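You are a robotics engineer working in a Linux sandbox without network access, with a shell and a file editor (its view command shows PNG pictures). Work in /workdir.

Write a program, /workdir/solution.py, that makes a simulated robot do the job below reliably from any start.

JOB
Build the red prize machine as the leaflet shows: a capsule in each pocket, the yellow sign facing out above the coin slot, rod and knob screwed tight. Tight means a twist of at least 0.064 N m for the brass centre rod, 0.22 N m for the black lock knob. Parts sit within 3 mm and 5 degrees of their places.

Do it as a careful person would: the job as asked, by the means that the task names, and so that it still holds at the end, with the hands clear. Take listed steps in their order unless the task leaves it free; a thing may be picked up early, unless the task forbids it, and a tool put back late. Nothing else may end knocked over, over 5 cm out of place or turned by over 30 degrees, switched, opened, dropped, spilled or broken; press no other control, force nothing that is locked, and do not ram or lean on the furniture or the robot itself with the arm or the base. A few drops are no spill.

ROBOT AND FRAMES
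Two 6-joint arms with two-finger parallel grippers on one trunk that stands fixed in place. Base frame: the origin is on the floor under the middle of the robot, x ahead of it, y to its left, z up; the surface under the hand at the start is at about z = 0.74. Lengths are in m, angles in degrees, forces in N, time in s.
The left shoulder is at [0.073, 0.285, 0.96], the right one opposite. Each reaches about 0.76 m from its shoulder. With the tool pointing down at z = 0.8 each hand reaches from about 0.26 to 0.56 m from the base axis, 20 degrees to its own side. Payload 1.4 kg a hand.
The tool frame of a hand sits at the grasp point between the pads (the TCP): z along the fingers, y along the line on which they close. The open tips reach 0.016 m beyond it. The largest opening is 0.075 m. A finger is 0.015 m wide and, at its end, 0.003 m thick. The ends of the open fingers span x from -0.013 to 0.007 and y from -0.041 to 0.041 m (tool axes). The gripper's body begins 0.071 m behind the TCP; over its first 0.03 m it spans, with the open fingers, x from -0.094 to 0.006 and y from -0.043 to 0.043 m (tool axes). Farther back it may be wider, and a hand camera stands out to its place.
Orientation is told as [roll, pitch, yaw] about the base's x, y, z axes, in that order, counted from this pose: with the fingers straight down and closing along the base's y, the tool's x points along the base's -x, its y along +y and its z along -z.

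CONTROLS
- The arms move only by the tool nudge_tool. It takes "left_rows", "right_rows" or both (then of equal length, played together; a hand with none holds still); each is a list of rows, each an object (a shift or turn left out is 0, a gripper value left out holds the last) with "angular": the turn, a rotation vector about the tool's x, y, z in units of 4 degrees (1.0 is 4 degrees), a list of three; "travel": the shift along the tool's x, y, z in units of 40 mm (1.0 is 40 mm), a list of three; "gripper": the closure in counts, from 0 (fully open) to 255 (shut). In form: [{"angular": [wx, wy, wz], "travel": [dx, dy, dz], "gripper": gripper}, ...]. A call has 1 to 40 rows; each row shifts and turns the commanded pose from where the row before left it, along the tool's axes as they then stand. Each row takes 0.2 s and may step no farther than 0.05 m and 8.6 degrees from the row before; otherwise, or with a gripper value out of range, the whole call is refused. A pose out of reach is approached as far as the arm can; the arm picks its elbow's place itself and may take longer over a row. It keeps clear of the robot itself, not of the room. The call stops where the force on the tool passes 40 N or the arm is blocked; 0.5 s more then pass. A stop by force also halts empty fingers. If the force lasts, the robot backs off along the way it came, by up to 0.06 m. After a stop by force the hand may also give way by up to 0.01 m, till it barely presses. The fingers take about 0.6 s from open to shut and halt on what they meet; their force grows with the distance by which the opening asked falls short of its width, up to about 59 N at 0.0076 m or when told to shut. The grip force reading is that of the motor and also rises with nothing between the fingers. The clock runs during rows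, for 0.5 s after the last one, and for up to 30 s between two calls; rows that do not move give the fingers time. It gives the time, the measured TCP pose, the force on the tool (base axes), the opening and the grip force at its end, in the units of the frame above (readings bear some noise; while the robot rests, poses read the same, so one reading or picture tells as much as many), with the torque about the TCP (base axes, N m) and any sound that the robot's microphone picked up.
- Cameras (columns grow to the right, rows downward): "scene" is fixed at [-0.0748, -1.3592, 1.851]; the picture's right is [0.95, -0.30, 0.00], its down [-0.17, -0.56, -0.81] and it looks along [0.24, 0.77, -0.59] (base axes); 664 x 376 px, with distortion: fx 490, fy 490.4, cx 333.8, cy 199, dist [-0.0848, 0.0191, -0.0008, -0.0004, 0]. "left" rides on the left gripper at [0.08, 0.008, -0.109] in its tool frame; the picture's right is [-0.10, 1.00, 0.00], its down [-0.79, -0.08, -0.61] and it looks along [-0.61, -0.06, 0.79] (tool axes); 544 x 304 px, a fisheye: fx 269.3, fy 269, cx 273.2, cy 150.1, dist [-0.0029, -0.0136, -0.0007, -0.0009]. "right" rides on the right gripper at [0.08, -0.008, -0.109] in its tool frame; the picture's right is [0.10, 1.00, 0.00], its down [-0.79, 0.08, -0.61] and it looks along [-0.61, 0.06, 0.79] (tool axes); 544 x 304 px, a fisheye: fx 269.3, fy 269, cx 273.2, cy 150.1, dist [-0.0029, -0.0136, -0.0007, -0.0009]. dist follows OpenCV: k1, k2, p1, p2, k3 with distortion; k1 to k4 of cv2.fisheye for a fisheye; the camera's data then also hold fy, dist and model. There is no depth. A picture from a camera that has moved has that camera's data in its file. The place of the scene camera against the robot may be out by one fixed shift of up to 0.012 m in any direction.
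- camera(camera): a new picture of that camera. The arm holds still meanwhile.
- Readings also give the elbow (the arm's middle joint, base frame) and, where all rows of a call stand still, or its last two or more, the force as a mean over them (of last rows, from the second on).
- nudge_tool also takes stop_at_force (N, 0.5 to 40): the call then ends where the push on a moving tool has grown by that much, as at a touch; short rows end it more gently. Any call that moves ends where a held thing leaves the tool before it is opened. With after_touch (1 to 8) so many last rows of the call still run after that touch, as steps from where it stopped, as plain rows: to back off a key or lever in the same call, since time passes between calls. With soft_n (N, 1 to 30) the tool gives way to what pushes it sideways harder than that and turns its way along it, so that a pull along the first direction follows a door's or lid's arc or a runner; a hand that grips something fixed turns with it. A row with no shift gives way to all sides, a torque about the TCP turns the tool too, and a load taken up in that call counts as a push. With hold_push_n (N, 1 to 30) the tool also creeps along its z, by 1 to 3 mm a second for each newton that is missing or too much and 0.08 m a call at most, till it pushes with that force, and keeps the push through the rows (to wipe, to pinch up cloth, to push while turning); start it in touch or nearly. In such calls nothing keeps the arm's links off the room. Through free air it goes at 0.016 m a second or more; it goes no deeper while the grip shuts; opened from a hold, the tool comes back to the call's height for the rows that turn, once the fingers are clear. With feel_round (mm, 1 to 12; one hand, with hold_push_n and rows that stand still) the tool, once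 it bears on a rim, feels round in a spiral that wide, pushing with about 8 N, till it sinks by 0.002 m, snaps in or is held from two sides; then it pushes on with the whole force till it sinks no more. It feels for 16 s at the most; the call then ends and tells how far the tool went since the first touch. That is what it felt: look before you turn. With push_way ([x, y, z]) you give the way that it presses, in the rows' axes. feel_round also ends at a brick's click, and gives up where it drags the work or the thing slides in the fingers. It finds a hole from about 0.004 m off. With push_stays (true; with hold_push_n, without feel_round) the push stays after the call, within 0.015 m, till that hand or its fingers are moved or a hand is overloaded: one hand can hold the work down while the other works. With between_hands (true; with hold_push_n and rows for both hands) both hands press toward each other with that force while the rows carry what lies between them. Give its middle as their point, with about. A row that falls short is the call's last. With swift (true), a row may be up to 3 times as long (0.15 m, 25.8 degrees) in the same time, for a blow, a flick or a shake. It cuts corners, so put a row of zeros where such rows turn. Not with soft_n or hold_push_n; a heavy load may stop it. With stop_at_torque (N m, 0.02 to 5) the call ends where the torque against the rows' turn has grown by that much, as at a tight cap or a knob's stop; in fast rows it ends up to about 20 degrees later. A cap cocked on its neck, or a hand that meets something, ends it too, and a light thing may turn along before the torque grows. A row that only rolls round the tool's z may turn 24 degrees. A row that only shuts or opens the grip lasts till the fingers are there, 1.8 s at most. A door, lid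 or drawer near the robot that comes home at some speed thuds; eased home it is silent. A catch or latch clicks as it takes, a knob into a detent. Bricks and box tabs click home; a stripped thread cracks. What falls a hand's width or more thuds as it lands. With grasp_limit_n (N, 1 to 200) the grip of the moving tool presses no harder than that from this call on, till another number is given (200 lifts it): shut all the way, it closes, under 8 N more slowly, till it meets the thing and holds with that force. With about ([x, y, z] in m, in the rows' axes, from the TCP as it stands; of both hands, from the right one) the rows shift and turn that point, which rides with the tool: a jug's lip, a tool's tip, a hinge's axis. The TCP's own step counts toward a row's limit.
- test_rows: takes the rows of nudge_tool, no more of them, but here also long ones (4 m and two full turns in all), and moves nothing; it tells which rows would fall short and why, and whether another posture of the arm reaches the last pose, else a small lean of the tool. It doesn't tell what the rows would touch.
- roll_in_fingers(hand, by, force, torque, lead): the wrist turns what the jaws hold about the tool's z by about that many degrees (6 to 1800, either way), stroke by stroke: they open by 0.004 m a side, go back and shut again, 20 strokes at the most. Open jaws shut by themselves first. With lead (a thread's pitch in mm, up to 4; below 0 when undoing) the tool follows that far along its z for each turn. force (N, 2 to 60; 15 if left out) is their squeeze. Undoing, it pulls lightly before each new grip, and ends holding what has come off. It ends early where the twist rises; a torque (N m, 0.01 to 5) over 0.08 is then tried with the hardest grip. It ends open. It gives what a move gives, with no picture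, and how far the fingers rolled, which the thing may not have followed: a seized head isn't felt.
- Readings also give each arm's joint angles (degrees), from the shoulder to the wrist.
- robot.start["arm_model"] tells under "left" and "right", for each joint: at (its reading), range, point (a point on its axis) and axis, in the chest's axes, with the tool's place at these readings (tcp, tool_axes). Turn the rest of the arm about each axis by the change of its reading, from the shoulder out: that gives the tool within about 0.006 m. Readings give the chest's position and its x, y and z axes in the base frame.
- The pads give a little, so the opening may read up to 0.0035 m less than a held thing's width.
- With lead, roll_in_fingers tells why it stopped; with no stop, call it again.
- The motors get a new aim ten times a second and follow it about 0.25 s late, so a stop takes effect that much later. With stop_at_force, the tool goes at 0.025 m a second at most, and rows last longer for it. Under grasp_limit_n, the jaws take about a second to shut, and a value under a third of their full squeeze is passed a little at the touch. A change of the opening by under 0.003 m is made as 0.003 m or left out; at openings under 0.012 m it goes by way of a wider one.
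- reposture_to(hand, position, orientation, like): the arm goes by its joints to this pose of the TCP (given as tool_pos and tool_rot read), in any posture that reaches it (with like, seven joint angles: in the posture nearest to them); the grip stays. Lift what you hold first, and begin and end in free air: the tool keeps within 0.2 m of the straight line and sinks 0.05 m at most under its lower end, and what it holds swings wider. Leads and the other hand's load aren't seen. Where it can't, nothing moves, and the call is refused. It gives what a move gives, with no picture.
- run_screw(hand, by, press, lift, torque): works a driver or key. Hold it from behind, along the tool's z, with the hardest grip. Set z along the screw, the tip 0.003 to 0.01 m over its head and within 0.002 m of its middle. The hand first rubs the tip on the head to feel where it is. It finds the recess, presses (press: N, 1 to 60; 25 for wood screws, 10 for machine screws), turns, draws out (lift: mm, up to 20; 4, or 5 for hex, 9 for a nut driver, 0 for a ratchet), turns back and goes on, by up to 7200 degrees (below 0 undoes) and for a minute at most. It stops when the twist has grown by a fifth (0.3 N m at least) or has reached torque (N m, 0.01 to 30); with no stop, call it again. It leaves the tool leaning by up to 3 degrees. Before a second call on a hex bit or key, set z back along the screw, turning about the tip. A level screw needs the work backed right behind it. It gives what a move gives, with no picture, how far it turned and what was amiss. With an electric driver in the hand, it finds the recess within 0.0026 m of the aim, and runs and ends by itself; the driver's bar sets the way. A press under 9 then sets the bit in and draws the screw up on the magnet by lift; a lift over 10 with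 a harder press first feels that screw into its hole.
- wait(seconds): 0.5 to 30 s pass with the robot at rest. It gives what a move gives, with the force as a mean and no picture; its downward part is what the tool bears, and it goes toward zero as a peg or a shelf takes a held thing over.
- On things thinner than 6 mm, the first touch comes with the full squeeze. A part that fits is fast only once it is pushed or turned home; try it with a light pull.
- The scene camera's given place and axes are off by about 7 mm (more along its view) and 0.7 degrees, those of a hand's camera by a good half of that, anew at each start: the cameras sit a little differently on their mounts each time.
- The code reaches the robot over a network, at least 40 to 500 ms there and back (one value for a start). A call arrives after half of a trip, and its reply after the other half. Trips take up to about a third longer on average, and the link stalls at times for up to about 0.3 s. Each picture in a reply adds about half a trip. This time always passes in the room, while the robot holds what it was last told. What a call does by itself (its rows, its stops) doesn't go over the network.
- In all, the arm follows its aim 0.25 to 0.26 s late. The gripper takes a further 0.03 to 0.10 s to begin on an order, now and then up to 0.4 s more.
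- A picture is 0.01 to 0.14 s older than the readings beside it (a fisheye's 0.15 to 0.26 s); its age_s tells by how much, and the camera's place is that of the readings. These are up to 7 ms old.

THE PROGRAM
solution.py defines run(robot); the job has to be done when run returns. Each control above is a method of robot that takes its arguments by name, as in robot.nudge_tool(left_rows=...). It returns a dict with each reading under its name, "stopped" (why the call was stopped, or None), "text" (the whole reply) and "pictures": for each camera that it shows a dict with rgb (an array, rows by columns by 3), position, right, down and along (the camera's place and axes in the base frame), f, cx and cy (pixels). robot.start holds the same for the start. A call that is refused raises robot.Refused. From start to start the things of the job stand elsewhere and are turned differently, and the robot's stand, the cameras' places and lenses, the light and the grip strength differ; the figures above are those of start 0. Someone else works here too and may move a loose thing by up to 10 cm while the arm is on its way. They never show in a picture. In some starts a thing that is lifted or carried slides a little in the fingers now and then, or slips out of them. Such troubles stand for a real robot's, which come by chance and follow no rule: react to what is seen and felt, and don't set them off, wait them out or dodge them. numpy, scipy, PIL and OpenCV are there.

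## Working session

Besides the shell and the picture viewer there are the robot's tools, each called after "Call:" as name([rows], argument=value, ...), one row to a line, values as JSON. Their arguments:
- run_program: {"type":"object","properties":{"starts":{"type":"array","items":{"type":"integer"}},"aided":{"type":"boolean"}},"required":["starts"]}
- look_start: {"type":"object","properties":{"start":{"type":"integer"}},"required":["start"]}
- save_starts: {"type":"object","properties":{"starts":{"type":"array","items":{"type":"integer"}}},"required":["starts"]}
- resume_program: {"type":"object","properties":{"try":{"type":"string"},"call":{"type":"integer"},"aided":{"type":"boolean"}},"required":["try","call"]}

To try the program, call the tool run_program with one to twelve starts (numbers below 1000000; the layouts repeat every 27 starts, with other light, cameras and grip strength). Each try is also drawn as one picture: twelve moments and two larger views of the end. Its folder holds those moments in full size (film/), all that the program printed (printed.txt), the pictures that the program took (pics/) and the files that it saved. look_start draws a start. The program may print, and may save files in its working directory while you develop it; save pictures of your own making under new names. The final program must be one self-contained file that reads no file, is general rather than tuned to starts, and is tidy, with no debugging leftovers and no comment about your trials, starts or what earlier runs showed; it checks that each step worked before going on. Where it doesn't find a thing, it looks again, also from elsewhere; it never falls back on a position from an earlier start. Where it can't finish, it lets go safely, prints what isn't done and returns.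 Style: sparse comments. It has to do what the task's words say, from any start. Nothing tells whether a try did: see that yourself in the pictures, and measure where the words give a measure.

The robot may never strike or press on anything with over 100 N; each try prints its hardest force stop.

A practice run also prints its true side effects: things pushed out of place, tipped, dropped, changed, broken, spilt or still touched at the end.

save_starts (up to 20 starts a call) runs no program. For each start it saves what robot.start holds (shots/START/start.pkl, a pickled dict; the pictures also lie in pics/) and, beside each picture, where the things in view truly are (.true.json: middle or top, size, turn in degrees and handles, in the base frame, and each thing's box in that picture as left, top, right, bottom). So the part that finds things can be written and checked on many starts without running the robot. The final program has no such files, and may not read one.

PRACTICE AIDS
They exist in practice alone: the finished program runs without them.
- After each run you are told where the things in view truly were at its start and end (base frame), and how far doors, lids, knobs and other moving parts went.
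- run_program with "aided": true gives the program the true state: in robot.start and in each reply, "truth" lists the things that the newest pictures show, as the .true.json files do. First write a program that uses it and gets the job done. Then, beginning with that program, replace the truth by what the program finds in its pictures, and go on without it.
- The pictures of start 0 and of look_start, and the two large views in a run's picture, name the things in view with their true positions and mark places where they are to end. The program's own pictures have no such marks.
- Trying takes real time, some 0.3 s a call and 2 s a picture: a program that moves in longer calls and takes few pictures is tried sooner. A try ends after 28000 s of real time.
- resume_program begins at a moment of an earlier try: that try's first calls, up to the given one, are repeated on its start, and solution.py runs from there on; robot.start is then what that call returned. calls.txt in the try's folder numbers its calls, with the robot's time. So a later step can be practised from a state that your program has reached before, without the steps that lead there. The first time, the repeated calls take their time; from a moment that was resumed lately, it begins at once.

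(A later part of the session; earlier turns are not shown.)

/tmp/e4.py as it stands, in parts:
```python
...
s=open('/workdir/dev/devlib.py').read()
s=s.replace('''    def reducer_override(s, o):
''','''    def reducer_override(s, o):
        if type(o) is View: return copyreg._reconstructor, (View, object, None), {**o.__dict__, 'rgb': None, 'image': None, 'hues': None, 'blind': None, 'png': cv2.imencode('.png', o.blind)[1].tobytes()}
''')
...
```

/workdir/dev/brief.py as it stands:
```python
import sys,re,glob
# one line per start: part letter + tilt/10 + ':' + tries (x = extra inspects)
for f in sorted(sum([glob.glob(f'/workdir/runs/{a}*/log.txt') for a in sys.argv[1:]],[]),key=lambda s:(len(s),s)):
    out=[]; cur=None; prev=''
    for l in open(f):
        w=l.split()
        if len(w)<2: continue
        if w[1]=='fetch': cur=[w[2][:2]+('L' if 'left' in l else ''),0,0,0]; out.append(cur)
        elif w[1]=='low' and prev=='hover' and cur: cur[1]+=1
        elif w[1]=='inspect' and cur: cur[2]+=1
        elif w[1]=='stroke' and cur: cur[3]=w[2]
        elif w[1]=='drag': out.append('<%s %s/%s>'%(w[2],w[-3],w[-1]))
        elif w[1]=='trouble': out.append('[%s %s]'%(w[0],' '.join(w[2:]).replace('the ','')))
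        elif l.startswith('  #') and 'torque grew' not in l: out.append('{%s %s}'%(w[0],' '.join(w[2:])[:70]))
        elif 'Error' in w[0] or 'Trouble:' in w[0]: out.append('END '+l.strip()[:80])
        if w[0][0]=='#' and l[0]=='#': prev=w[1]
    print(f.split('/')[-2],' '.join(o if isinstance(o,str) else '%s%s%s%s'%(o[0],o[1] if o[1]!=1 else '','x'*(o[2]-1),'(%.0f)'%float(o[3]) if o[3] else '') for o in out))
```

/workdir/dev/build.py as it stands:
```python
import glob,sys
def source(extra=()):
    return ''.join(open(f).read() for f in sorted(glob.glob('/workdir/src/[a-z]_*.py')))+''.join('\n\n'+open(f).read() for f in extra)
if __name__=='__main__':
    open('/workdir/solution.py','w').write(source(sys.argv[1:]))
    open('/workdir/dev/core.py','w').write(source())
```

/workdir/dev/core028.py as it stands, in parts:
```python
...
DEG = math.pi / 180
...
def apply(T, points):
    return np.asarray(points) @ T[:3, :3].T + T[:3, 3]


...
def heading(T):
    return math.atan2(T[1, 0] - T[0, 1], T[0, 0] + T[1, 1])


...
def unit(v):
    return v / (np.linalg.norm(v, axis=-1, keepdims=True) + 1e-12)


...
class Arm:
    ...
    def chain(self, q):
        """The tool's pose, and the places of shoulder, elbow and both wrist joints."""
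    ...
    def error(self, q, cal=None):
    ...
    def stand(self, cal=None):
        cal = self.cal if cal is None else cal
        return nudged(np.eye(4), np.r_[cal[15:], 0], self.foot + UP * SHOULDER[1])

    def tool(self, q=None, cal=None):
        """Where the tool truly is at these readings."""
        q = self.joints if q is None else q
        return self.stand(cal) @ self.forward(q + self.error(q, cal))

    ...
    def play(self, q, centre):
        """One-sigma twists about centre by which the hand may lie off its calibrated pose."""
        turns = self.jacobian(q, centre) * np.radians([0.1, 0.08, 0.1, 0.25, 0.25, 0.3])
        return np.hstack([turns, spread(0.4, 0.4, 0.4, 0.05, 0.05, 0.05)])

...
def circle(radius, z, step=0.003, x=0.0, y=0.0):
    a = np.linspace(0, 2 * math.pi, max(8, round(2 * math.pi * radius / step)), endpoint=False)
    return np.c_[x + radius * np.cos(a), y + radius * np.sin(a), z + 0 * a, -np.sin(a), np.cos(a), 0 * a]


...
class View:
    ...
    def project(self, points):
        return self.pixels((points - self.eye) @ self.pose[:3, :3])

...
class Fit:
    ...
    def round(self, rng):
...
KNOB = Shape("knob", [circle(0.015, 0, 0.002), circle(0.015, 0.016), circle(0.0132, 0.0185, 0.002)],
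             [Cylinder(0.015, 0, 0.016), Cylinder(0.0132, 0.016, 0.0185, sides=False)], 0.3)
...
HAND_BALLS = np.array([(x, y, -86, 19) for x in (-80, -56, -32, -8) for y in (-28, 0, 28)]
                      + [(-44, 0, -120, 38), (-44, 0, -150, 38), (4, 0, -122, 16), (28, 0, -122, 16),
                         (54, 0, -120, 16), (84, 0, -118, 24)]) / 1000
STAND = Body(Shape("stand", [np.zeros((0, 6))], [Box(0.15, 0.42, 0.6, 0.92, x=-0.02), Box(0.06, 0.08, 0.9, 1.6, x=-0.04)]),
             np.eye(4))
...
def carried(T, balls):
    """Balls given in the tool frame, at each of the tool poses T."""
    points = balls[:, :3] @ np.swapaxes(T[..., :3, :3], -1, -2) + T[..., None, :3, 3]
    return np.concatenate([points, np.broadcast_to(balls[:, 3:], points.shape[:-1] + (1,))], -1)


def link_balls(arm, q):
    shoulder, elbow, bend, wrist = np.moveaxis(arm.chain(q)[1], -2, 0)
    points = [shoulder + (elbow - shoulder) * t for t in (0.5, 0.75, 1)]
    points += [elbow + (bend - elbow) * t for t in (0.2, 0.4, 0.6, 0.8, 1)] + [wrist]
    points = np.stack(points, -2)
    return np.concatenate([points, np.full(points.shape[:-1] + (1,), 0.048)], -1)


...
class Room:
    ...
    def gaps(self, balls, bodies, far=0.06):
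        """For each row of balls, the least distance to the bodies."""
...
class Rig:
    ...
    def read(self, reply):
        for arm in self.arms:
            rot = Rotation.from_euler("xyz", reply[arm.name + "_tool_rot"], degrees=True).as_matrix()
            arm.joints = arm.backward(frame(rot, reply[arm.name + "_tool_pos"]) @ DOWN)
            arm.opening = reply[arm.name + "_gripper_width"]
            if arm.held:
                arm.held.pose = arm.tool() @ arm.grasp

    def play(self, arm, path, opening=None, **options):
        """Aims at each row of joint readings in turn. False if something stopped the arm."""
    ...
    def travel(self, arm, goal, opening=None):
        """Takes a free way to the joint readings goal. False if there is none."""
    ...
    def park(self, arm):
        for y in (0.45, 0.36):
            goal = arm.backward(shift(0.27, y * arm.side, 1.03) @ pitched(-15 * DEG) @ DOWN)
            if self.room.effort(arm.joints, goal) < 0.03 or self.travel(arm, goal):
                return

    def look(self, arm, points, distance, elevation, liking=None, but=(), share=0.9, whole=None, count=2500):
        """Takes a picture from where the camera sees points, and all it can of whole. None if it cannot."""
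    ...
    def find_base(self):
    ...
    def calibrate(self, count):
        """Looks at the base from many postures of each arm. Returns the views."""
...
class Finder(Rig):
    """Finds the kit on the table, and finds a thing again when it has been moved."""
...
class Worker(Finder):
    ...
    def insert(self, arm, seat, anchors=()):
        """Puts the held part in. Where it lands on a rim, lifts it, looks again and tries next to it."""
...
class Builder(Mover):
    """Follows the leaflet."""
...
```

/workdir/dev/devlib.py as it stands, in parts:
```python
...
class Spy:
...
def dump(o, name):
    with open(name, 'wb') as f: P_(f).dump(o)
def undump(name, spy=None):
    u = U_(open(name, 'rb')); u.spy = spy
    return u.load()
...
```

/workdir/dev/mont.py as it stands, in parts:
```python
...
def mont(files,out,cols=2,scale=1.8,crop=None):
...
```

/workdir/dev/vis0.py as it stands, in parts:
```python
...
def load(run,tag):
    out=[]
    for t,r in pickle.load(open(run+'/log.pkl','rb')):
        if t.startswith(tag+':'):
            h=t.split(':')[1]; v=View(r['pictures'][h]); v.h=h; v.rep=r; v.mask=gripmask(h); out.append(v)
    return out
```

```bash
cd /workdir && python3 dev/brief.py 028; cat dev/stat.py dev/slips.py dev/mont.py; df -h /workdir | tail -1; du -sh runs
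```

```text
028_start0 <base 8/8> whL caL caL caL caL ro(2160) po po po0 [#462 no way for right arm] po2 po <pane 6/6> pa pa pa si liL kn(2207)
028_start5 wh0 <base 14/14> <base 4/4> wh caL caL caL caL ro(2161) po po3 po po <pane 1/12> <pane 13/13> pa pa pa <pane 10/10> si liL kn0 {#953 the right forearm leant on something, up to 9 N} {#954 the right forearm leant on something, up to 14 N} {#955 the right forearm leant on something, up to 20 N} {#956 the right forearm leant on something, up to 21 N} {#957 the right forearm leant on something, up to 21 N} {#958 the right forearm leant on something, up to 19 N} {#959 the right forearm leant on something, up to 18 N} {#960 the right forearm leant on something, up to 15 N} {#961 the right forearm leant on something, up to 15 N} [#961 fingers missed knob] kn0 [#975 knob is not under hand] [#999 knob is not to be seen] [#1025 no hold on knob brings it to its place] [#1027 no hold on knob brings it to its place] END <run_path>.Trouble: no hold on the knob brings it to its place
028_start7 <base 5/5> whL caL caL caL caL ro(2181) po po po po pa4 pa6 pa si {#784 right hand out of reach, approached as far as the arm can: row 5 (row } {#785 right hand out of reach, approached as far as the arm can: row 1 (row } liL kn(2215)
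028_start8 knL0 <base 15/15> whL caLx caL caL2 caLx ro(2162) po2 po3 po3 po9 <pane 1/12> <pane 11/11> pa pa pa <pane 9/9> si0 [#1059 fingers missed sign pane] si0 [#1079 fingers missed sign pane] <pane 3/3> END ValueError: cannot convert float NaN to integer
028_start10 kn0 <base 7/26> {#92 stopped in row 4 (right hand): the held thing left the tool} <base 9/24> {#115 stopped in row 4 (left hand): the held thing left the tool} <base 21/21> [#125 base is not under hand] <base 17/17> {#159 stopped in row 1 (left hand): the held thing left the tool} <base 8/24> <base 19/19> {#223 stopped in row 5 (right hand): the held thing left the tool} <base 19/19> {#247 stopped in row 4 (right hand): the held thing left the tool} <base 18/18> {#268 stopped in row 3 (right hand): the held thing left the tool} <base 18/18> {#290 stopped in row 3 (right hand): the held thing left the tool} END <run_path>.Trouble: the base cannot be brought into reach
028_start11 wh0 <base 8/17> <base 10/10> wh caL caL caL2 caL ro(2163) po po po po <pane 7/13> <pane 11/11> pa pa pa12x <pane 16/16> si liL kn(2204)
028_start12 wh0 <base 14/14> <base 10/10> <base 9/9> <base 10/10> <base 9/9> <base 3/3> wh caL ca caL caL ro0 [#592 rod is not under hand] ro2(170) {#659 heard: thud, thud} [#659 rod does not come tight] [#675 rod is not to be seen] [#691 rod is not to be seen] [#707 rod is not to be seen] END <run_path>.Trouble: the rod is not to be seen
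028_start13 <base 11/11> <base 4/4> whL caL ca ca caL ro(2168) po po2 po po4 <pane 11/11> pa3 pa pa <pane 7/7> si liL kn(2208) {#919 left hand out of reach, approached as far as the arm can: row 10 (row }
028_start15 <base 7/7> <base 3/3> whL caL caL caL caL ro12 [#528 rod does not go in] ro3(2180) [#934 post is not to be seen] [#960 post rack is not to be seen] [#996 post rack is not to be seen] [#1038 post rack is not to be seen] [#1070 post is not to be seen] END <run_path>.Trouble: the post is not to be seen
028_start17 <base 11/11> <base 4/4> whL3 ca cax caL caL ro(2164) po3 po po po3 kn0 <pane 1/13> <pane 13/13> pa pa2 pa2 <pane 15/16> <pane 4/4> si liL3 kn3(2208)
028_start21 <base 5/5> whL ca ca ca ca2 ro(2161) poL4 po poL po <pane 6/6> pa8 pa pa si liL3 kn(2209)
028_start26 wh0 <base 14/14> [#76 base is not under hand] <base 16/16> wh ca ca ca caL ro(2163) po po0 [#588 no way for right arm] po po po <pane 6/6> pa5 pa4xx [#984 pane is not in its place] pa2 paxx [#1122 pane is not in its place] pa3 si liL kn(2217)
import sys,glob,re,numpy as np,collections
np.set_printoptions(suppress=True,precision=2,linewidth=200)
for run in sys.argv[1:]:
    D=collections.defaultdict(list)
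    for f in sorted(glob.glob(f'/workdir/runs/{run}*/log.txt')):
        L=[l.split() for l in open(f) if l.startswith('#')]; L=[w for w in L if w[1] not in ('slip',)]
        k=0; nh=0
        for i,w in enumerate(L):
            if w[1]=='fetch': k=0; nh=0
            if w[1]=='hover': nh+=1
            if w[1]=='hover' and i+1<len(L) and L[i+1][1]=='low':
                j=i+1
                while j<len(L) and L[j][1]=='low': j+=1
                ok=j<len(L) and L[j][1] in('inspect','stroke')
                if 'err' in w and k<3:
                    e=w.index('err'); D[w[2].replace('sign','pane')].append([ok,k,nh]+[float(x) for x in w[e-6:e]]+[float(x) for x in w[e+1:e+4]]+[float(x) for x in L[i+1][3:9]])
                k+=1; nh=0
    for p,v in D.items():
        v=np.array(v); rms=lambda a:np.sqrt((a**2).mean(0))
        print(run,'%-8s'%p,len(v),'first ok %.2f'%v[v[:,1]==0,0].mean(),'hovers %.1f'%v[:,2].mean(),'off',rms(v[:,[3,4,6,7,8]]),'err',rms(v[:,9:12]),'ez %.1f'%np.median(v[:,11]),'low1 ok',rms(v[v[:,0]==1][:,[12,13,17]]))
import sys,glob,re
for f in sorted(glob.glob(f'/workdir/runs/{sys.argv[1]}*/log.txt'),key=lambda s:(len(s),s)):
    L=open(f).read().split('\n'); first=False
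    for i,l in enumerate(L):
        w=l.split()
        if len(w)>1 and w[1]=='fetch': first=True
        if len(w)>1 and w[1]=='slip':
            sc=[(float(a),float(b)) for a,b in re.findall(r'(-?\d+)\((-?\d+)\)',l)]
            k=max(range(len(sc)),key=lambda j:sc[j][0]); h=L[i+1].split()
            e=[float(x) for x in h[h.index('err')+1:h.index('err')+4]] if 'err' in h else None
            if h[1]=='hover' and (abs(sc[k][1])>4 or (first and h[2]!='knob' and (e is None or abs(e[2])>3))): print(f.split('/')[-2][9:],'F' if first else '-',w[0],' '.join(w[2:]),h[2],e)
            first=False
import sys,cv2,numpy as np
def mont(files,out,cols=2,scale=1.8,crop=None):
    ims=[]
    for f in files:
        im=cv2.imread(f) if isinstance(f,str) else f
        if crop: im=im[crop[1]:crop[3],crop[0]:crop[2]]
        im=cv2.resize(im,None,fx=scale,fy=scale,interpolation=cv2.INTER_CUBIC)
        if isinstance(f,str): cv2.putText(im,f.split('/')[-1][:-4],(3,14),0,.5,(0,255,255),1)
        ims.append(im)
    H=max(i.shape[0] for i in ims);W=max(i.shape[1] for i in ims)
    ims=[cv2.copyMakeBorder(i,0,H-i.shape[0],0,W-i.shape[1],0) for i in ims]
    while len(ims)%cols: ims.append(np.zeros_like(ims[0]))
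    cv2.imwrite(out,np.vstack([np.hstack(ims[i:i+cols]) for i in range(0,len(ims),cols)]))
if __name__=='__main__':
    mont(sys.argv[4:],sys.argv[1],int(sys.argv[2]),float(sys.argv[3]))
/dev/vda        252G  3.1G   79G   4% /
1.6G	runs
```

```bash
cd /workdir && diff <(cat dev/src_027/h_work.py) src/h_work.py | head -150; ls runs/028_start8 | head -30; ls runs/028_start8 | wc -l
```

```text
32a33
> Source = namedtuple("Source", "holder seat grasp hold draw")
40c41
<     ROD: Kind(grips({0.085: 0}, TILTS, ROUND), 0.011, 0.028, 40, 0.045, 0.027, (3, 3, 0, 1, 1, 0), (0.4, 0.4, 0, 0.1, 0.1, 0),
---
>     ROD: Kind(grips({0.065: 0, 0.085: 0.4}, TILTS, ROUND), 0.011, 0.028, 60, 0.045, 0.027, (3, 3, 0, 1, 1, 0), (0.4, 0.4, 0, 0.1, 0.1, 0),
51,52c52,53
< KINDS[PANE_RACK] = Kind(grips({0.075: 0}, range(-40, 71, 10), (0, 180), (0, -0.02, -0.04)), 0.002, 0.024, 60, 0, 0,
<                         (4, 4, 0, 0, 0, 3))
---
> KINDS[PANE_RACK] = Kind(grips({0.075: 0, 0.085: 1.5}, range(-40, 71, 10), (0, 180), (0.02, 0, -0.02, -0.04)), 0.002, 0.028, 60,
>                         0, 0, (4, 4, 0, 0, 0, 3))
70c71
<         fits = []
---
>         before = {body: body.seat for body in self.room.bodies}
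72c73
<             fits.append(self.refine([view], {part.holder: doubt * spread(4, 4, 0, 0, 0, 3)}, self.riders(part.holder)))
---
>             self.place([view], part.holder, 0.7 * doubt)
74,81c75,80
<         fits.append(self.refine([view], {part: own_axes(part, doubt * KINDS[part.shape].loose)}))
<         share, count = fits[-1].support(part)
<         self.note('confirm', fits[-1], part)
<         if share < 0.5 or count < 15:
<             for fit in fits[::-1]:
<                 fit.undo()
<             return False
<         return True
---
>         fit = self.refine([view], {part: own_axes(part, doubt * KINDS[part.shape].loose)})
>         self.note('confirm', fit, part)
>         if not fit.shows(part):
>             for body, seat in before.items():
>                 body.seat = seat
>         return fit.shows(part)
85a85
>             thing = part.holder or part
88,89c88,90
<             view = self.look(arm, top, (0.16, 0.3 + 0.04 * attempt), (45, 80), but=[part], share=0.9 - 0.1 * attempt,
<                              liking=lambda q, cameras: -6 * np.linalg.norm(cameras[:, :3, 3] - part.middle, axis=1))
---
>             view = self.look(arm, top, (0.16, 0.34 + 0.04 * attempt), (45, 80),
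>                              lambda q, cameras: -6 * np.linalg.norm(cameras[:, :3, 3] - part.middle, axis=1),
>                              [part], 0.9 - 0.1 * attempt, thing.skin if thing.shape is PANE_RACK else None, 5000)
92d92
<             thing = part.holder or part
99c99,112
<     def choose(self, part, seats, turn=0.0):
---
>     def tipped(self, part):
>         """The pose in which a part is gripped: a pane is tipped in its slot toward the robot."""
>         if part.holder is None or part.holder.shape is not PANE_RACK:
>             return part.pose
>         upright = yawed(heading(part.pose), part.pos)
>         return upright @ frame(about(0, 4 * DEG * upright[:2, 1] @ unit((part.pos - self.right.foot)[:2])))
> 
>     def astride(self, part, holds):
>         """The tool's poses with the open fingers round the part."""
>         tools = self.tipped(part) @ holds
>         tools[..., 3] = (part.pose @ holds)[..., 3]
>         return tools
> 
>     def choose(self, part, seats):
101c114,115
<         kind = KINDS[part.shape]
---
>         kind, turn = KINDS[part.shape], 1.8 * (part.shape in THREAD)
>         stages = ((-turn, kind.short), (-turn / 2, kind.entry / 2), (0, kind.entry + 0.012), (0, 0.7 * self.rise(part)))
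104c118,122
<             taking = np.array([arm.solve(shift(z=z) @ part.pose @ kind.holds) for z in (0, self.draw(part), self.rise(part))])
---
>             tools = self.astride(part, kind.holds)
>             taking = np.array([arm.solve(shift(z=z) @ tools) for z in (0, self.draw(part), self.rise(part))])
>             usable = arm.margin(taking).min(0)
>             for i in np.flatnonzero(usable > 3):
>                 usable[i] *= self.room.clearance(arm, taking[0, i], kind.gape, [part], loaded=False, alone=True)[0] > 0.0015
106,108c124,125
<                 putting = np.array([arm.solve(self.base.pose @ seat @ yawed(a, UP * z) @ kind.holds)
<                                     for a, z in ((-turn, kind.short), (-turn / 2, kind.entry / 2), (0, kind.entry + 0.012))])
<                 margin = np.minimum(arm.margin(taking).min(0), arm.margin(putting).min(0))
---
>                 putting = np.array([arm.solve(self.base.pose @ seat @ yawed(a, UP * z) @ kind.holds) for a, z in stages])
>                 margin = np.minimum(usable, arm.margin(putting).min(0))
112c129
<         for cost, arm, i, seat, q in sorted(options, key=lambda option: option[0])[:400]:
---
>         for cost, arm, i, seat, q in sorted(options, key=lambda option: option[0])[:1000]:
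116c133
<             cost += 0.004 / max(room[[1, 2, 4, 5]].min(), 1e-4)
---
>             cost += 0.004 / max(np.delete(room, [0, 3]).min(), 1e-4)
141a159,164
>     def headroom(self, arm, pose, most):
>         """How far, up to most, the arm's reach lets the tool rise from pose."""
>         heights = np.linspace(0, most, 16)
>         within = arm.margin(arm.solve(np.array([shift(z=z) @ pose for z in heights[1:]]))) > 0.5
>         return heights[np.cumprod(within).sum()]
> 
145,147c168,170
<         above = shift(z=self.rise(part))
<         self.go(arm, above @ part.pose @ hold, gape)
<         self.settle(arm, above @ part.pose @ hold, within=0.0015)
---
>         above = shift(z=self.rise(part)) @ self.astride(part, hold)
>         self.go(arm, above, gape)
>         self.settle(arm, above, within=0.0015)
150c173,177
<         self.slide(arm, above @ part.pose @ hold, shift(z=0.002) @ part.pose @ hold, 0.008)
---
>         low = shift(z=0.002) @ self.astride(part, hold)
>         self.slide(arm, shift(z=self.headroom(arm, low, self.rise(part))) @ low, low, 0.008)
>         if not np.allclose(part.pose, self.tipped(part)):
>             part.pose = self.tipped(part)
>             self.slide(arm, low, part.pose @ hold, 0.003)
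157c184
<     def withdraw(self, arm, part, gape):
---
>     def unclasp(self, arm, gape):
160d186
<         self.slide(arm, arm.tool(), shift(z=self.rise(part)) @ arm.tool(), 0.008)
162,167c188,198
<     def fetch(self, part, seats, turn=0.0):
<         """Takes the part with a hold that suits one of the seats. Returns the arm and that seat."""
<         choice = self.choose(part, seats, turn)
<         if choice:
<             self.locate(choice[0], part)
<             choice = self.choose(part, seats, turn)
---
>     def withdraw(self, arm, part, gape):
>         self.unclasp(arm, gape)
>         rise = self.headroom(arm, arm.tool(), self.rise(part))
>         if rise:
>             self.slide(arm, arm.tool(), shift(z=rise) @ arm.tool(), 0.008)
> 
>     def take(self, part, seats):
>         """Grips the part with a hold that suits one of the seats. Returns the arm and that seat."""
>         choice = self.choose(part, seats)
>         self.locate(choice[0] if choice else min(self.arms, key=lambda arm: -part.pos[1] * arm.side), part)
>         choice = self.choose(part, seats)
171d201
<         kind = KINDS[part.shape]
173c203
<         self.grip(arm, part, hold, kind.gape)
---
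>         self.grip(arm, part, hold, KINDS[part.shape].gape)
176,177c206
<         start, draw = part.pose @ hold, self.draw(part)
<         arm.held, arm.source = part, (part.holder, part.seat, arm.grasp.copy(), draw)
---
calls.txt
ck_capsules.pkl
ck_posts.pkl
ck_prepare.pkl
ck_rod.pkl
ck_wheel.pkl
f0049_spot.jpg
f0051_confirm.jpg
f0054_confirm.jpg
f0057_confirm.jpg
f0070_base.jpg
f0073_confirm.jpg
f0128_base.jpg
f0152_confirm.jpg
f0155_confirm.jpg
f0164_hover.jpg
f0171_hover.jpg
f0174_hover.jpg
f0181_inspect.jpg
f0184_confirm.jpg
f0188_confirm.jpg
f0197_hover.jpg
f0203_hover.jpg
f0210_inspect.jpg
f0214_inspect.jpg
f0217_confirm.jpg
f0220_confirm.jpg
f0230_hover.jpg
f0237_hover.jpg
f0240_hover.jpg
192
```

```bash
cd /workdir && grep -n -A40 "ck lid" runs/028_start5/log.txt | cut -c1-170 | head -60; sed -n '945,956p' runs/028_start5/calls.txt | cut -c1-200; ls runs/028_start5 | grep -v '^[fs][0-9]'; ls runs/028_start5/film
```

```text
343:[ck lid call 945 t=2248 cpu=90]
344-#948 confirm knob 0.70/73
345-#948 fetch knob right tilt 20
346-#952 confirm knob 0.85/85 err 0.7 1.5 -0.2 tilt 0
347-  #953 nudge_tool the right forearm leant on something, up to 9 N
348-  #954 nudge_tool the right forearm leant on something, up to 14 N
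349-  #955 nudge_tool the right forearm leant on something, up to 20 N
350-  #956 nudge_tool the right forearm leant on something, up to 21 N
351-  #957 nudge_tool the right forearm leant on something, up to 21 N
352-  #958 nudge_tool the right forearm leant on something, up to 19 N
353-  #959 nudge_tool the right forearm leant on something, up to 18 N
354-  #960 nudge_tool the right forearm leant on something, up to 15 N
355-  #961 nudge_tool the right forearm leant on something, up to 15 N
356-#961 trouble the fingers missed the knob
357-#963 confirm knob 0.33/32
358-#967 spot 0.59 knob 0.30/20 0.28/12
359-#967 spot 0.44 knob 0.24/20
360-#967 spot 0.41 knob 0.22/20 0.36/20
361-#967 spot 0.34 knob 0.84/90 0.79/85
362-#969 confirm knob 0.74/78
363-#969 fetch knob right tilt 40
364-#975 confirm knob 0.23/22
365-#975 trouble the knob is not under the hand
366-#977 confirm knob 0.25/26
367-#981 spot 0.53 knob 0.18/10
368-#981 spot 0.42 knob 0.35/22
369-#985 spot 0.50 knob 0.51/28
370-#985 spot 0.40 knob 0.34/21
371-#999 spot 0.71 knob 0.37/35
372-#999 spot 0.49 knob 0.36/26 0.16/8
373-#999 spot 0.37 knob 0.18/18 0.08/8
374-#999 trouble the knob is not to be seen
375-#1001 confirm knob 0.22/22
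376-#1005 spot 0.41 knob 0.23/17 0.38/17
377-#1009 spot 0.44 knob 0.49/25 0.34/14 0.74/17
378-#1009 spot 0.37 knob 0.22/16 0.32/20 0.28/20 0.25/20
379-#1009 spot 0.37 knob 0.25/19 0.24/19 0.26/14
380-#1023 spot 0.45 knob 0.63/67 0.65/69 0.64/68 0.67/72
381-#1025 confirm knob 0.57/61
382-#1025 trouble no hold on the knob brings it to its place
383-#1027 confirm knob 0.60/63
945 2248.1 s camera
946 2254.1 s nudge_tool
947 2257.4 s nudge_tool
948 2257.5 s camera
949 2261.8 s nudge_tool
950 2266.2 s nudge_tool
951 2270.6 s nudge_tool
952 2270.7 s camera
953 2272.3 s nudge_tool
954 2276.8 s nudge_tool
955 2281.2 s nudge_tool
956 2285.6 s nudge_tool
calls.txt
ck_capsules.pkl
ck_lid.pkl
ck_panes.pkl
ck_posts.pkl
ck_prepare.pkl
ck_rod.pkl
ck_wheel.pkl
film
film.png
log.txt
pics
play.pkl
printed.txt
solution.py
00_0s.png
01_70s.png
02_139s.png
03_227s.png
04_361s.png
05_562s.png
06_873s.png
07_1078s.png
08_1329s.png
09_1643s.png
10_2024s.png
11_2401s.png
```

```bash
cd /workdir && cat > dev/ol.py <<'EOF'
# offline loader: exec(open('/workdir/dev/ol.py').read())
import os,sys,glob,json
os.environ['OPENBLAS_NUM_THREADS']='1'
sys.path.insert(0,'/workdir/dev')
import build
exec(compile(open(CORE).read() if 'CORE' in globals() else build.source(),'core','exec')); exec(open('/workdir/dev/devlib.py').read())
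Finder.note=lambda *a:None
def picmap(run):
    d=f'/workdir/runs/{run}'
    calls=[int(l.split()[0]) for l in open(d+'/calls.txt') if l.strip().endswith('camera')]
    pics=sorted(glob.glob(d+'/pics/*.png'),key=lambda s:int(s.split('/')[-1].split('_')[0]))[3:]
    return dict(zip(calls,pics))
def revive(v,pm):
    v.rgb=cv2.imread(pm[v.n])[:,:,::-1].copy(); v.image=cv2.GaussianBlur(v.rgb.astype(np.float32),(0,0),0.6); return v
def plays(run): return {p[0]:p for p in pickle.load(open(f'/workdir/runs/{run}/play.pkl','rb'))}
EOF
cat > /tmp/a.py <<'EOF'
exec(open('/workdir/dev/ol.py').read())
n,rig=undump('/workdir/runs/028_start5/ck_lid.pkl')
P=plays('028_start5')
for b in rig.room.bodies:
    if b.holder is None: print(b.name,b.pos,heading(b.pose)/DEG)
for k in (951,953,954,956,960):
    p=P[k]; a=rig.right
    print(k,'aim',p[2]/DEG,'q',p[4]/DEG,p[5],p[6]); print('  tcp',a.tool(p[4])[:3,3].round(3)*1e3,'aim',a.tool(p[2])[:3,3]*1e3)
    print('  chain',(a.chain(p[4])[1]*1e3).round())
    balls=np.vstack([carried(a.tool(p[4]),HAND_BALLS),link_balls(a,p[4])])
    print('  gaps',(rig.room.gaps(balls[:,None],[b for b in rig.room.bodies if b.shape is not KNOB]+[STAND])*1e3).round())
print(rig.left.joints/DEG,[ (k,P[k][4]/DEG) for k in P if 940<k<953 and P[k][1]=='left'])
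print(picmap('028_start5')[952])
EOF
python3 /tmp/a.py; ls runs/028_start5/pics | head; 
```

```text
base [ 0.4  -0.09  0.74] 77.7582396138626
knob [ 0.33 -0.22  0.74] -0.0007955202189836049
capsule tray [0.48 0.1  0.74] 102.8402025887634
post rack [ 0.41 -0.27  0.74] -97.76047719470509
pane rack [ 0.65 -0.33  0.74] -56.77922222820531
951 aim [ 17.49  15.42 133.41  25.59 109.72  77.1 ] q [ 18.73  16.55 132.19  26.   109.68  78.47] [-0.3, 0.5, 0.1] [-0.02, -0.04, -0.01]
  tcp [ 331. -223.  790.] aim [ 327.9  -230.93  790.81]
  chain [[  79. -294.  960.]
 [ 150. -269. 1213.]
 [ 319. -212. 1035.]
 [ 326. -210.  961.]]
  gaps [60. 60. 60. 60. 60. 60. 60. 60. 47. 60. 44. 30. 36. 28. 29. 17. 18. 27. 60. 60. 60. 60. 60. 60. 60. 60. 18.]
953 aim [ 17.44  20.16 135.15  19.06 109.71  77.05] q [ 18.61  19.28 133.47  18.05 109.72  78.39] [-1.4, -1.9, 2.2] [0.0, -0.01, -0.02]
  tcp [ 346. -219.  774.] aim [ 327.81 -231.37  764.75]
  chain [[  79. -294.  960.]
 [ 162. -266. 1209.]
 [ 318. -213. 1019.]
 [ 330. -209.  946.]]
  gaps [60. 60. 60. 60. 60. 60. 60. 58. 43. 56. 39. 24. 36. 26. 26. 10.  9. 18. 60. 60. 60. 60. 60. 60. 60. 58. 12.]
954 aim [ 17.44  20.55 135.25  18.58 109.71  77.05] q [ 18.49  19.66 133.88  16.06 109.85  78.49] [-2.0, -1.0, 1.9] [0.01, -0.07, -0.02]
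  tcp [ 350. -219.  772.] aim [ 327.82 -231.36  762.78]
  chain [[  79. -294.  960.]
 [ 163. -265. 1209.]
 [ 318. -214. 1016.]
 [ 330. -210.  943.]]
  gaps [60. 60. 60. 60. 60. 60. 60. 57. 41. 54. 38. 23. 37. 26. 25.  9.  7. 15. 60. 60. 60. 60. 60. 60. 60. 56. 12.]
956 aim [ 17.69  23.29 135.94  20.58 109.79  76.77] q [ 18.5   20.12 133.66  16.03 109.68  78.5 ] [-2.3, -1.0, 2.8] [0.09, -0.19, 0.0]
  tcp [ 350. -218.  771.] aim [ 305.14 -237.73  749.24]
  chain [[  79. -294.  960.]
 [ 165. -265. 1208.]
 [ 319. -213. 1015.]
 [ 331. -209.  942.]]
  gaps [60. 60. 60. 60. 60. 59. 60. 56. 40. 53. 36. 21. 37. 25. 25.  8.  6. 14. 60. 60. 60. 60. 60. 60. 60. 55. 11.]
960 aim [ 17.75  22.27 135.76  17.38 109.96  76.4 ] q [ 18.39  20.23 133.67  15.26 109.91  77.85] [-2.5, -1.2, 4.0] [0.02, -0.13, 0.0]
  tcp [ 353. -219.  770.] aim [ 322.62 -232.42  753.77]
  chain [[  79. -294.  960.]
 [ 166. -265. 1208.]
 [ 319. -214. 1014.]
 [ 332. -210.  941.]]
  gaps [60. 60. 60. 60. 60. 59. 60. 55. 40. 53. 36. 21. 37. 25. 25.  8.  5. 12. 60. 60. 60. 60. 60. 60. 60. 55. 11.]
[-50.01  36.95  56.89  52.28  87.23  -7.97] [(941, array([-49.98,  36.73,  63.42,  46.27,  87.19,  -7.98])), (942, array([-50.06,  36.72,  63.53,  46.18,  87.15,  -8.04])), (943, array([-50.01,  36.95,  56.89,  52.28,  87.23,  -7.97])), (946, array([35.81, -4.59, 97.85, 75.17, 98.81, 34.88]))]
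/workdir/runs/028_start5/pics/1018_right.png
000_left.json
000_left.png
000_right.json
000_right.png
000_scene.json
000_scene.png
003_right.json
003_right.png
006_right.json
006_right.png
```

View /workdir/runs/028_start5/film/11_2401s.png

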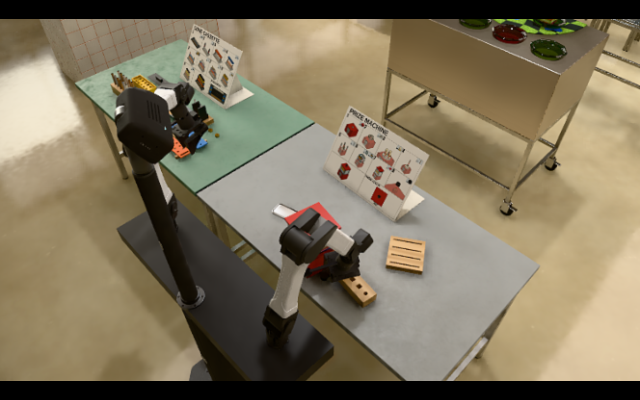

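```bash
cd /workdir && cat > dev/x17.py <<'EOF'
@guarded
def run(robot):
    spy = Spy(robot); rig = Builder(spy)
    rig.find_base(); rig.calibrate(6)
    L, R = rig.left, rig.right
    rig.room.wall = 0.75
    rig.park(L)
    k = 0
    for q in ([20, 25, 100, 55, 90, 80], [20, 25, 100, 55, 90, -80], [20, 15, 115, 0, 90, 0]):
        print(rig.travel(R, np.radians(q)))
        w = R.chain(R.joints)[1][3]
        for az in (110, 60, 160):
            d = np.array([math.cos(az * DEG), math.sin(az * DEG), 0.1])
            v = rig.look(L, w[None], (0.28, 0.45), (-10, 40), lambda q, c: 20 * unit(c[:, :3, 3] - w) @ d, share=0, count=20000)
            if v:
                v.rq = R.joints.copy(); dump((rig, v), f'w{k}.pkl'); k += 1; print(az, unit(v.eye - w))
        rig.park(L)
EOF
python3 dev/build.py dev/devlib.py dev/x17.py; grep -n "fetch sign" -B12 -A22 runs/028_start8/log.txt | cut -c1-170 | tail -75
```

```text
406-#1027 tug 0.99 5.3 -1 0.0 -0.0 -8.0 0.8 0.4 -0.0
407-#1028 tug 1.05 3.3 -1 0.0 -0.0 -7.3 0.6 0.6 0.0
408-#1029 tug 1.11 3.8 -1 0.0 -0.0 -7.6 1.1 0.1 -0.0
409-#1030 tug 1.08 7.2 -1 0.0 0.0 -7.2 0.4 0.2 0.0
410-#1031 tug 0.93 12.0 -1 -0.0 -0.0 -7.1 1.4 0.6 -0.0
411-#1032 tug 0.78 12.3 -1 0.0 0.0 -8.6 -0.4 0.2 -0.0
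412-#1033 tug 0.80 5.2 -1 -0.0 0.0 -8.2 0.5 0.3 0.0
413-#1034 tug 0.87 3.4 -1 0.0 0.0 -7.6 0.5 0.1 -0.0
414-#1035 tug 0.95 2.7 -1 0.0 -0.0 -7.9 0.7 0.2 -0.0
415-#1036 tug 0.98 4.8 -1 0.0 -0.0 -7.7 0.5 0.4 0.0
416-#1041 confirm sign pane 0.75/137 err 0.2 2.3 -0.0 tilt 6
417-#1043 confirm sign pane 0.85/154 err -0.2 2.3 0.0 tilt 6
418:#1043 fetch sign pane right tilt 50
419-#1049 confirm sign pane 0.98/132 err -1.8 2.3 0.0 tilt 6
420-#1059 trouble the fingers missed the sign pane
421-#1061 confirm sign pane 0.81/150 err -0.0 4.3 -0.0 tilt 6
422-#1063 confirm sign pane 0.82/150 err -3.9 2.5 -0.0 tilt 6
423:#1063 fetch sign pane right tilt 50
424-#1069 confirm sign pane 0.96/136 err -3.8 3.6 0.0 tilt 6
425-#1079 trouble the fingers missed the sign pane
426-#1081 confirm sign pane 0.49/89 err -9.4 11.0 0.1 tilt 6
427-#1085 spot 0.54 pane rack 0.82/93 0.78/86
428-#1087 confirm sign pane 0.88/157 err 6.3 -0.7 0.0 tilt 6
429-#1087 drag pane rack right tilt 40: 3 of 3
430-#1093 confirm sign pane 0.93/119 err 3.7 0.8 0.0 tilt 6
431-#1101 tug 0.55 14.5 2 0.0 -0.0 -9.8 -1.0 2.2 0.1
432-#1102 tug 0.41 11.4 -1 0.0 -0.0 -9.0 -1.1 1.4 0.0
433-#1103 tug 0.53 1.3 -1 0.0 -0.0 -9.0 -0.2 0.6 0.0
434-#1104 tug 0.64 1.6 -1 -0.0 0.0 -7.6 0.2 0.1 0.0
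435-Traceback (most recent call last):
436-  File "solution.py", line 1064, in travel
437-    corners = self.room.route(arm, goal)
438-  File "solution.py", line 941, in route
439-    if self.passable(arm, *ends, wanted):
440-       ~~~~~~~~~~~~~^^^^^^^^^^^^^^^^^^^^
441-  File "solution.py", line 927, in passable
442-    way = self.between(arm, a, b)[1:-1]
443-          ~~~~~~~~~~~~^^^^^^^^^^^
444-  File "solution.py", line 919, in between
445-    return np.linspace(a, b, 2 + int(self.effort(a, b) / step))
```

Call:
run_program(starts=[0], aided=true)

```text
start 0: the program ran to its end; ended at 162 s after 55 calls; force stops 0; side effects: none; picture: runs/029_start0/film.png
truly, at the start (base frame, m): prize machine base middle [0.36, -0.057, 0.791], turned -20.0 degrees; pocket wheel middle [0.53, 0.053, 0.758], turned -73.0 degrees; yellow capsule middle [0.265, 0.257, 0.76], turned -61.0 degrees; yellow capsule middle [0.288, 0.216, 0.76], turned -61.0 degrees; yellow capsule middle [0.311, 0.175, 0.76], turned -61.0 degrees; yellow capsule middle [0.334, 0.134, 0.76], turned -61.0 degrees; corner post middle [0.311, -0.196, 0.807], turned -90.0 degrees; corner post middle [0.311, -0.232, 0.807], turned -90.0 degrees; corner post middle [0.311, -0.268, 0.807], turned -90.0 degrees; corner post middle [0.311, -0.304, 0.807], turned -90.0 degrees; sign pane middle [0.523, -0.191, 0.795], turned -118.0 degrees; plain pane middle [0.554, -0.207, 0.795], turned -118.0 degrees; plain pane middle [0.586, -0.224, 0.795], turned -118.0 degrees; plain pane middle [0.618, -0.241, 0.795], turned -118.0 degrees; prize machine lid middle [0.503, 0.358, 0.754], turned -21.0 degrees; brass centre rod middle [0.311, -0.34, 0.811], turned -90.0 degrees
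truly, at the end (base frame, m): prize machine base middle [0.36, -0.057, 0.791], turned -20.0 degrees; pocket wheel middle [0.53, 0.053, 0.758], turned -73.0 degrees; yellow capsule middle [0.265, 0.257, 0.76], turned -61.0 degrees; yellow capsule middle [0.288, 0.216, 0.76], turned -61.0 degrees; yellow capsule middle [0.311, 0.175, 0.76], turned -61.0 degrees; yellow capsule middle [0.334, 0.134, 0.76], turned -61.0 degrees; corner post middle [0.311, -0.196, 0.807], turned -90.0 degrees; corner post middle [0.311, -0.232, 0.807], turned -90.0 degrees; corner post middle [0.311, -0.268, 0.807], turned -90.0 degrees; corner post middle [0.311, -0.304, 0.807], turned -90.0 degrees; sign pane middle [0.523, -0.191, 0.795], turned -118.0 degrees; plain pane middle [0.554, -0.207, 0.795], turned -118.0 degrees; plain pane middle [0.586, -0.224, 0.795], turned -118.0 degrees; plain pane middle [0.618, -0.241, 0.795], turned -118.0 degrees; prize machine lid middle [0.503, 0.358, 0.754], turned -21.0 degrees; brass centre rod middle [0.311, -0.34, 0.811], turned -90.0 degrees
160 [-0.92  0.38  0.1 ]
```

```bash
cd /workdir && cat runs/029_start0/log.txt; cat > /tmp/a.py <<'EOF'
exec(open('/workdir/dev/ol.py').read())
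from mont import mont
pm=picmap('029_start0'); ims=[]
for f in sorted(glob.glob('/workdir/runs/029_start0/w*.pkl')):
    rig,v=undump(f); revive(v,pm); a=rig.right; q=v.rq; qt=q+a.error(q)
    im=cv2.resize(v.rgb[:,:,::-1],None,fx=2,fy=2,interpolation=cv2.INTER_CUBIC)
    im=(255*(im/255.)**0.6).astype(np.uint8)
    balls=np.vstack([carried(a.tool(q),HAND_BALLS),link_balls(a,q)])
    m=np.zeros(im.shape[:2],np.uint8)
    for b in balls:
        d=np.linalg.norm(b[:3]-v.eye); u=v.project(b[:3])*2
        cv2.circle(m,tuple(u.astype(int).tolist()),int(2*v.focal[0]*math.asin(b[3]/d)),1,-1)
    cv2.drawContours(im,cv2.findContours(m,cv2.RETR_LIST,cv2.CHAIN_APPROX_NONE)[0],-1,(0,255,0),1)
    ch=apply(a.stand(),a.chain(qt)[1])
    for p in ch: cv2.circle(im,tuple((v.project(p)*2).astype(int).tolist()),3,(0,0,255),-1)
    u=(v.project(ch[3])*2).astype(int); x0=int(np.clip(u[0]-250,0,1088-500)); ims.append(im[0:440,x0:x0+500])
mont(ims,'/tmp/m.png',3,1.0)
EOF
python3 /tmp/a.py
```

```text
True
110 [-0.33  0.94  0.09]
60 [0.51 0.85 0.11]
160 [-0.91  0.38  0.16]
True
110 [-0.3   0.95  0.06]
60 [0.45 0.89 0.09]
160 [-0.94  0.32  0.14]
True
110 [-0.27  0.96  0.1 ]
60 [0.44 0.89 0.1 ]
160 [-0.92  0.38  0.1 ]
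```

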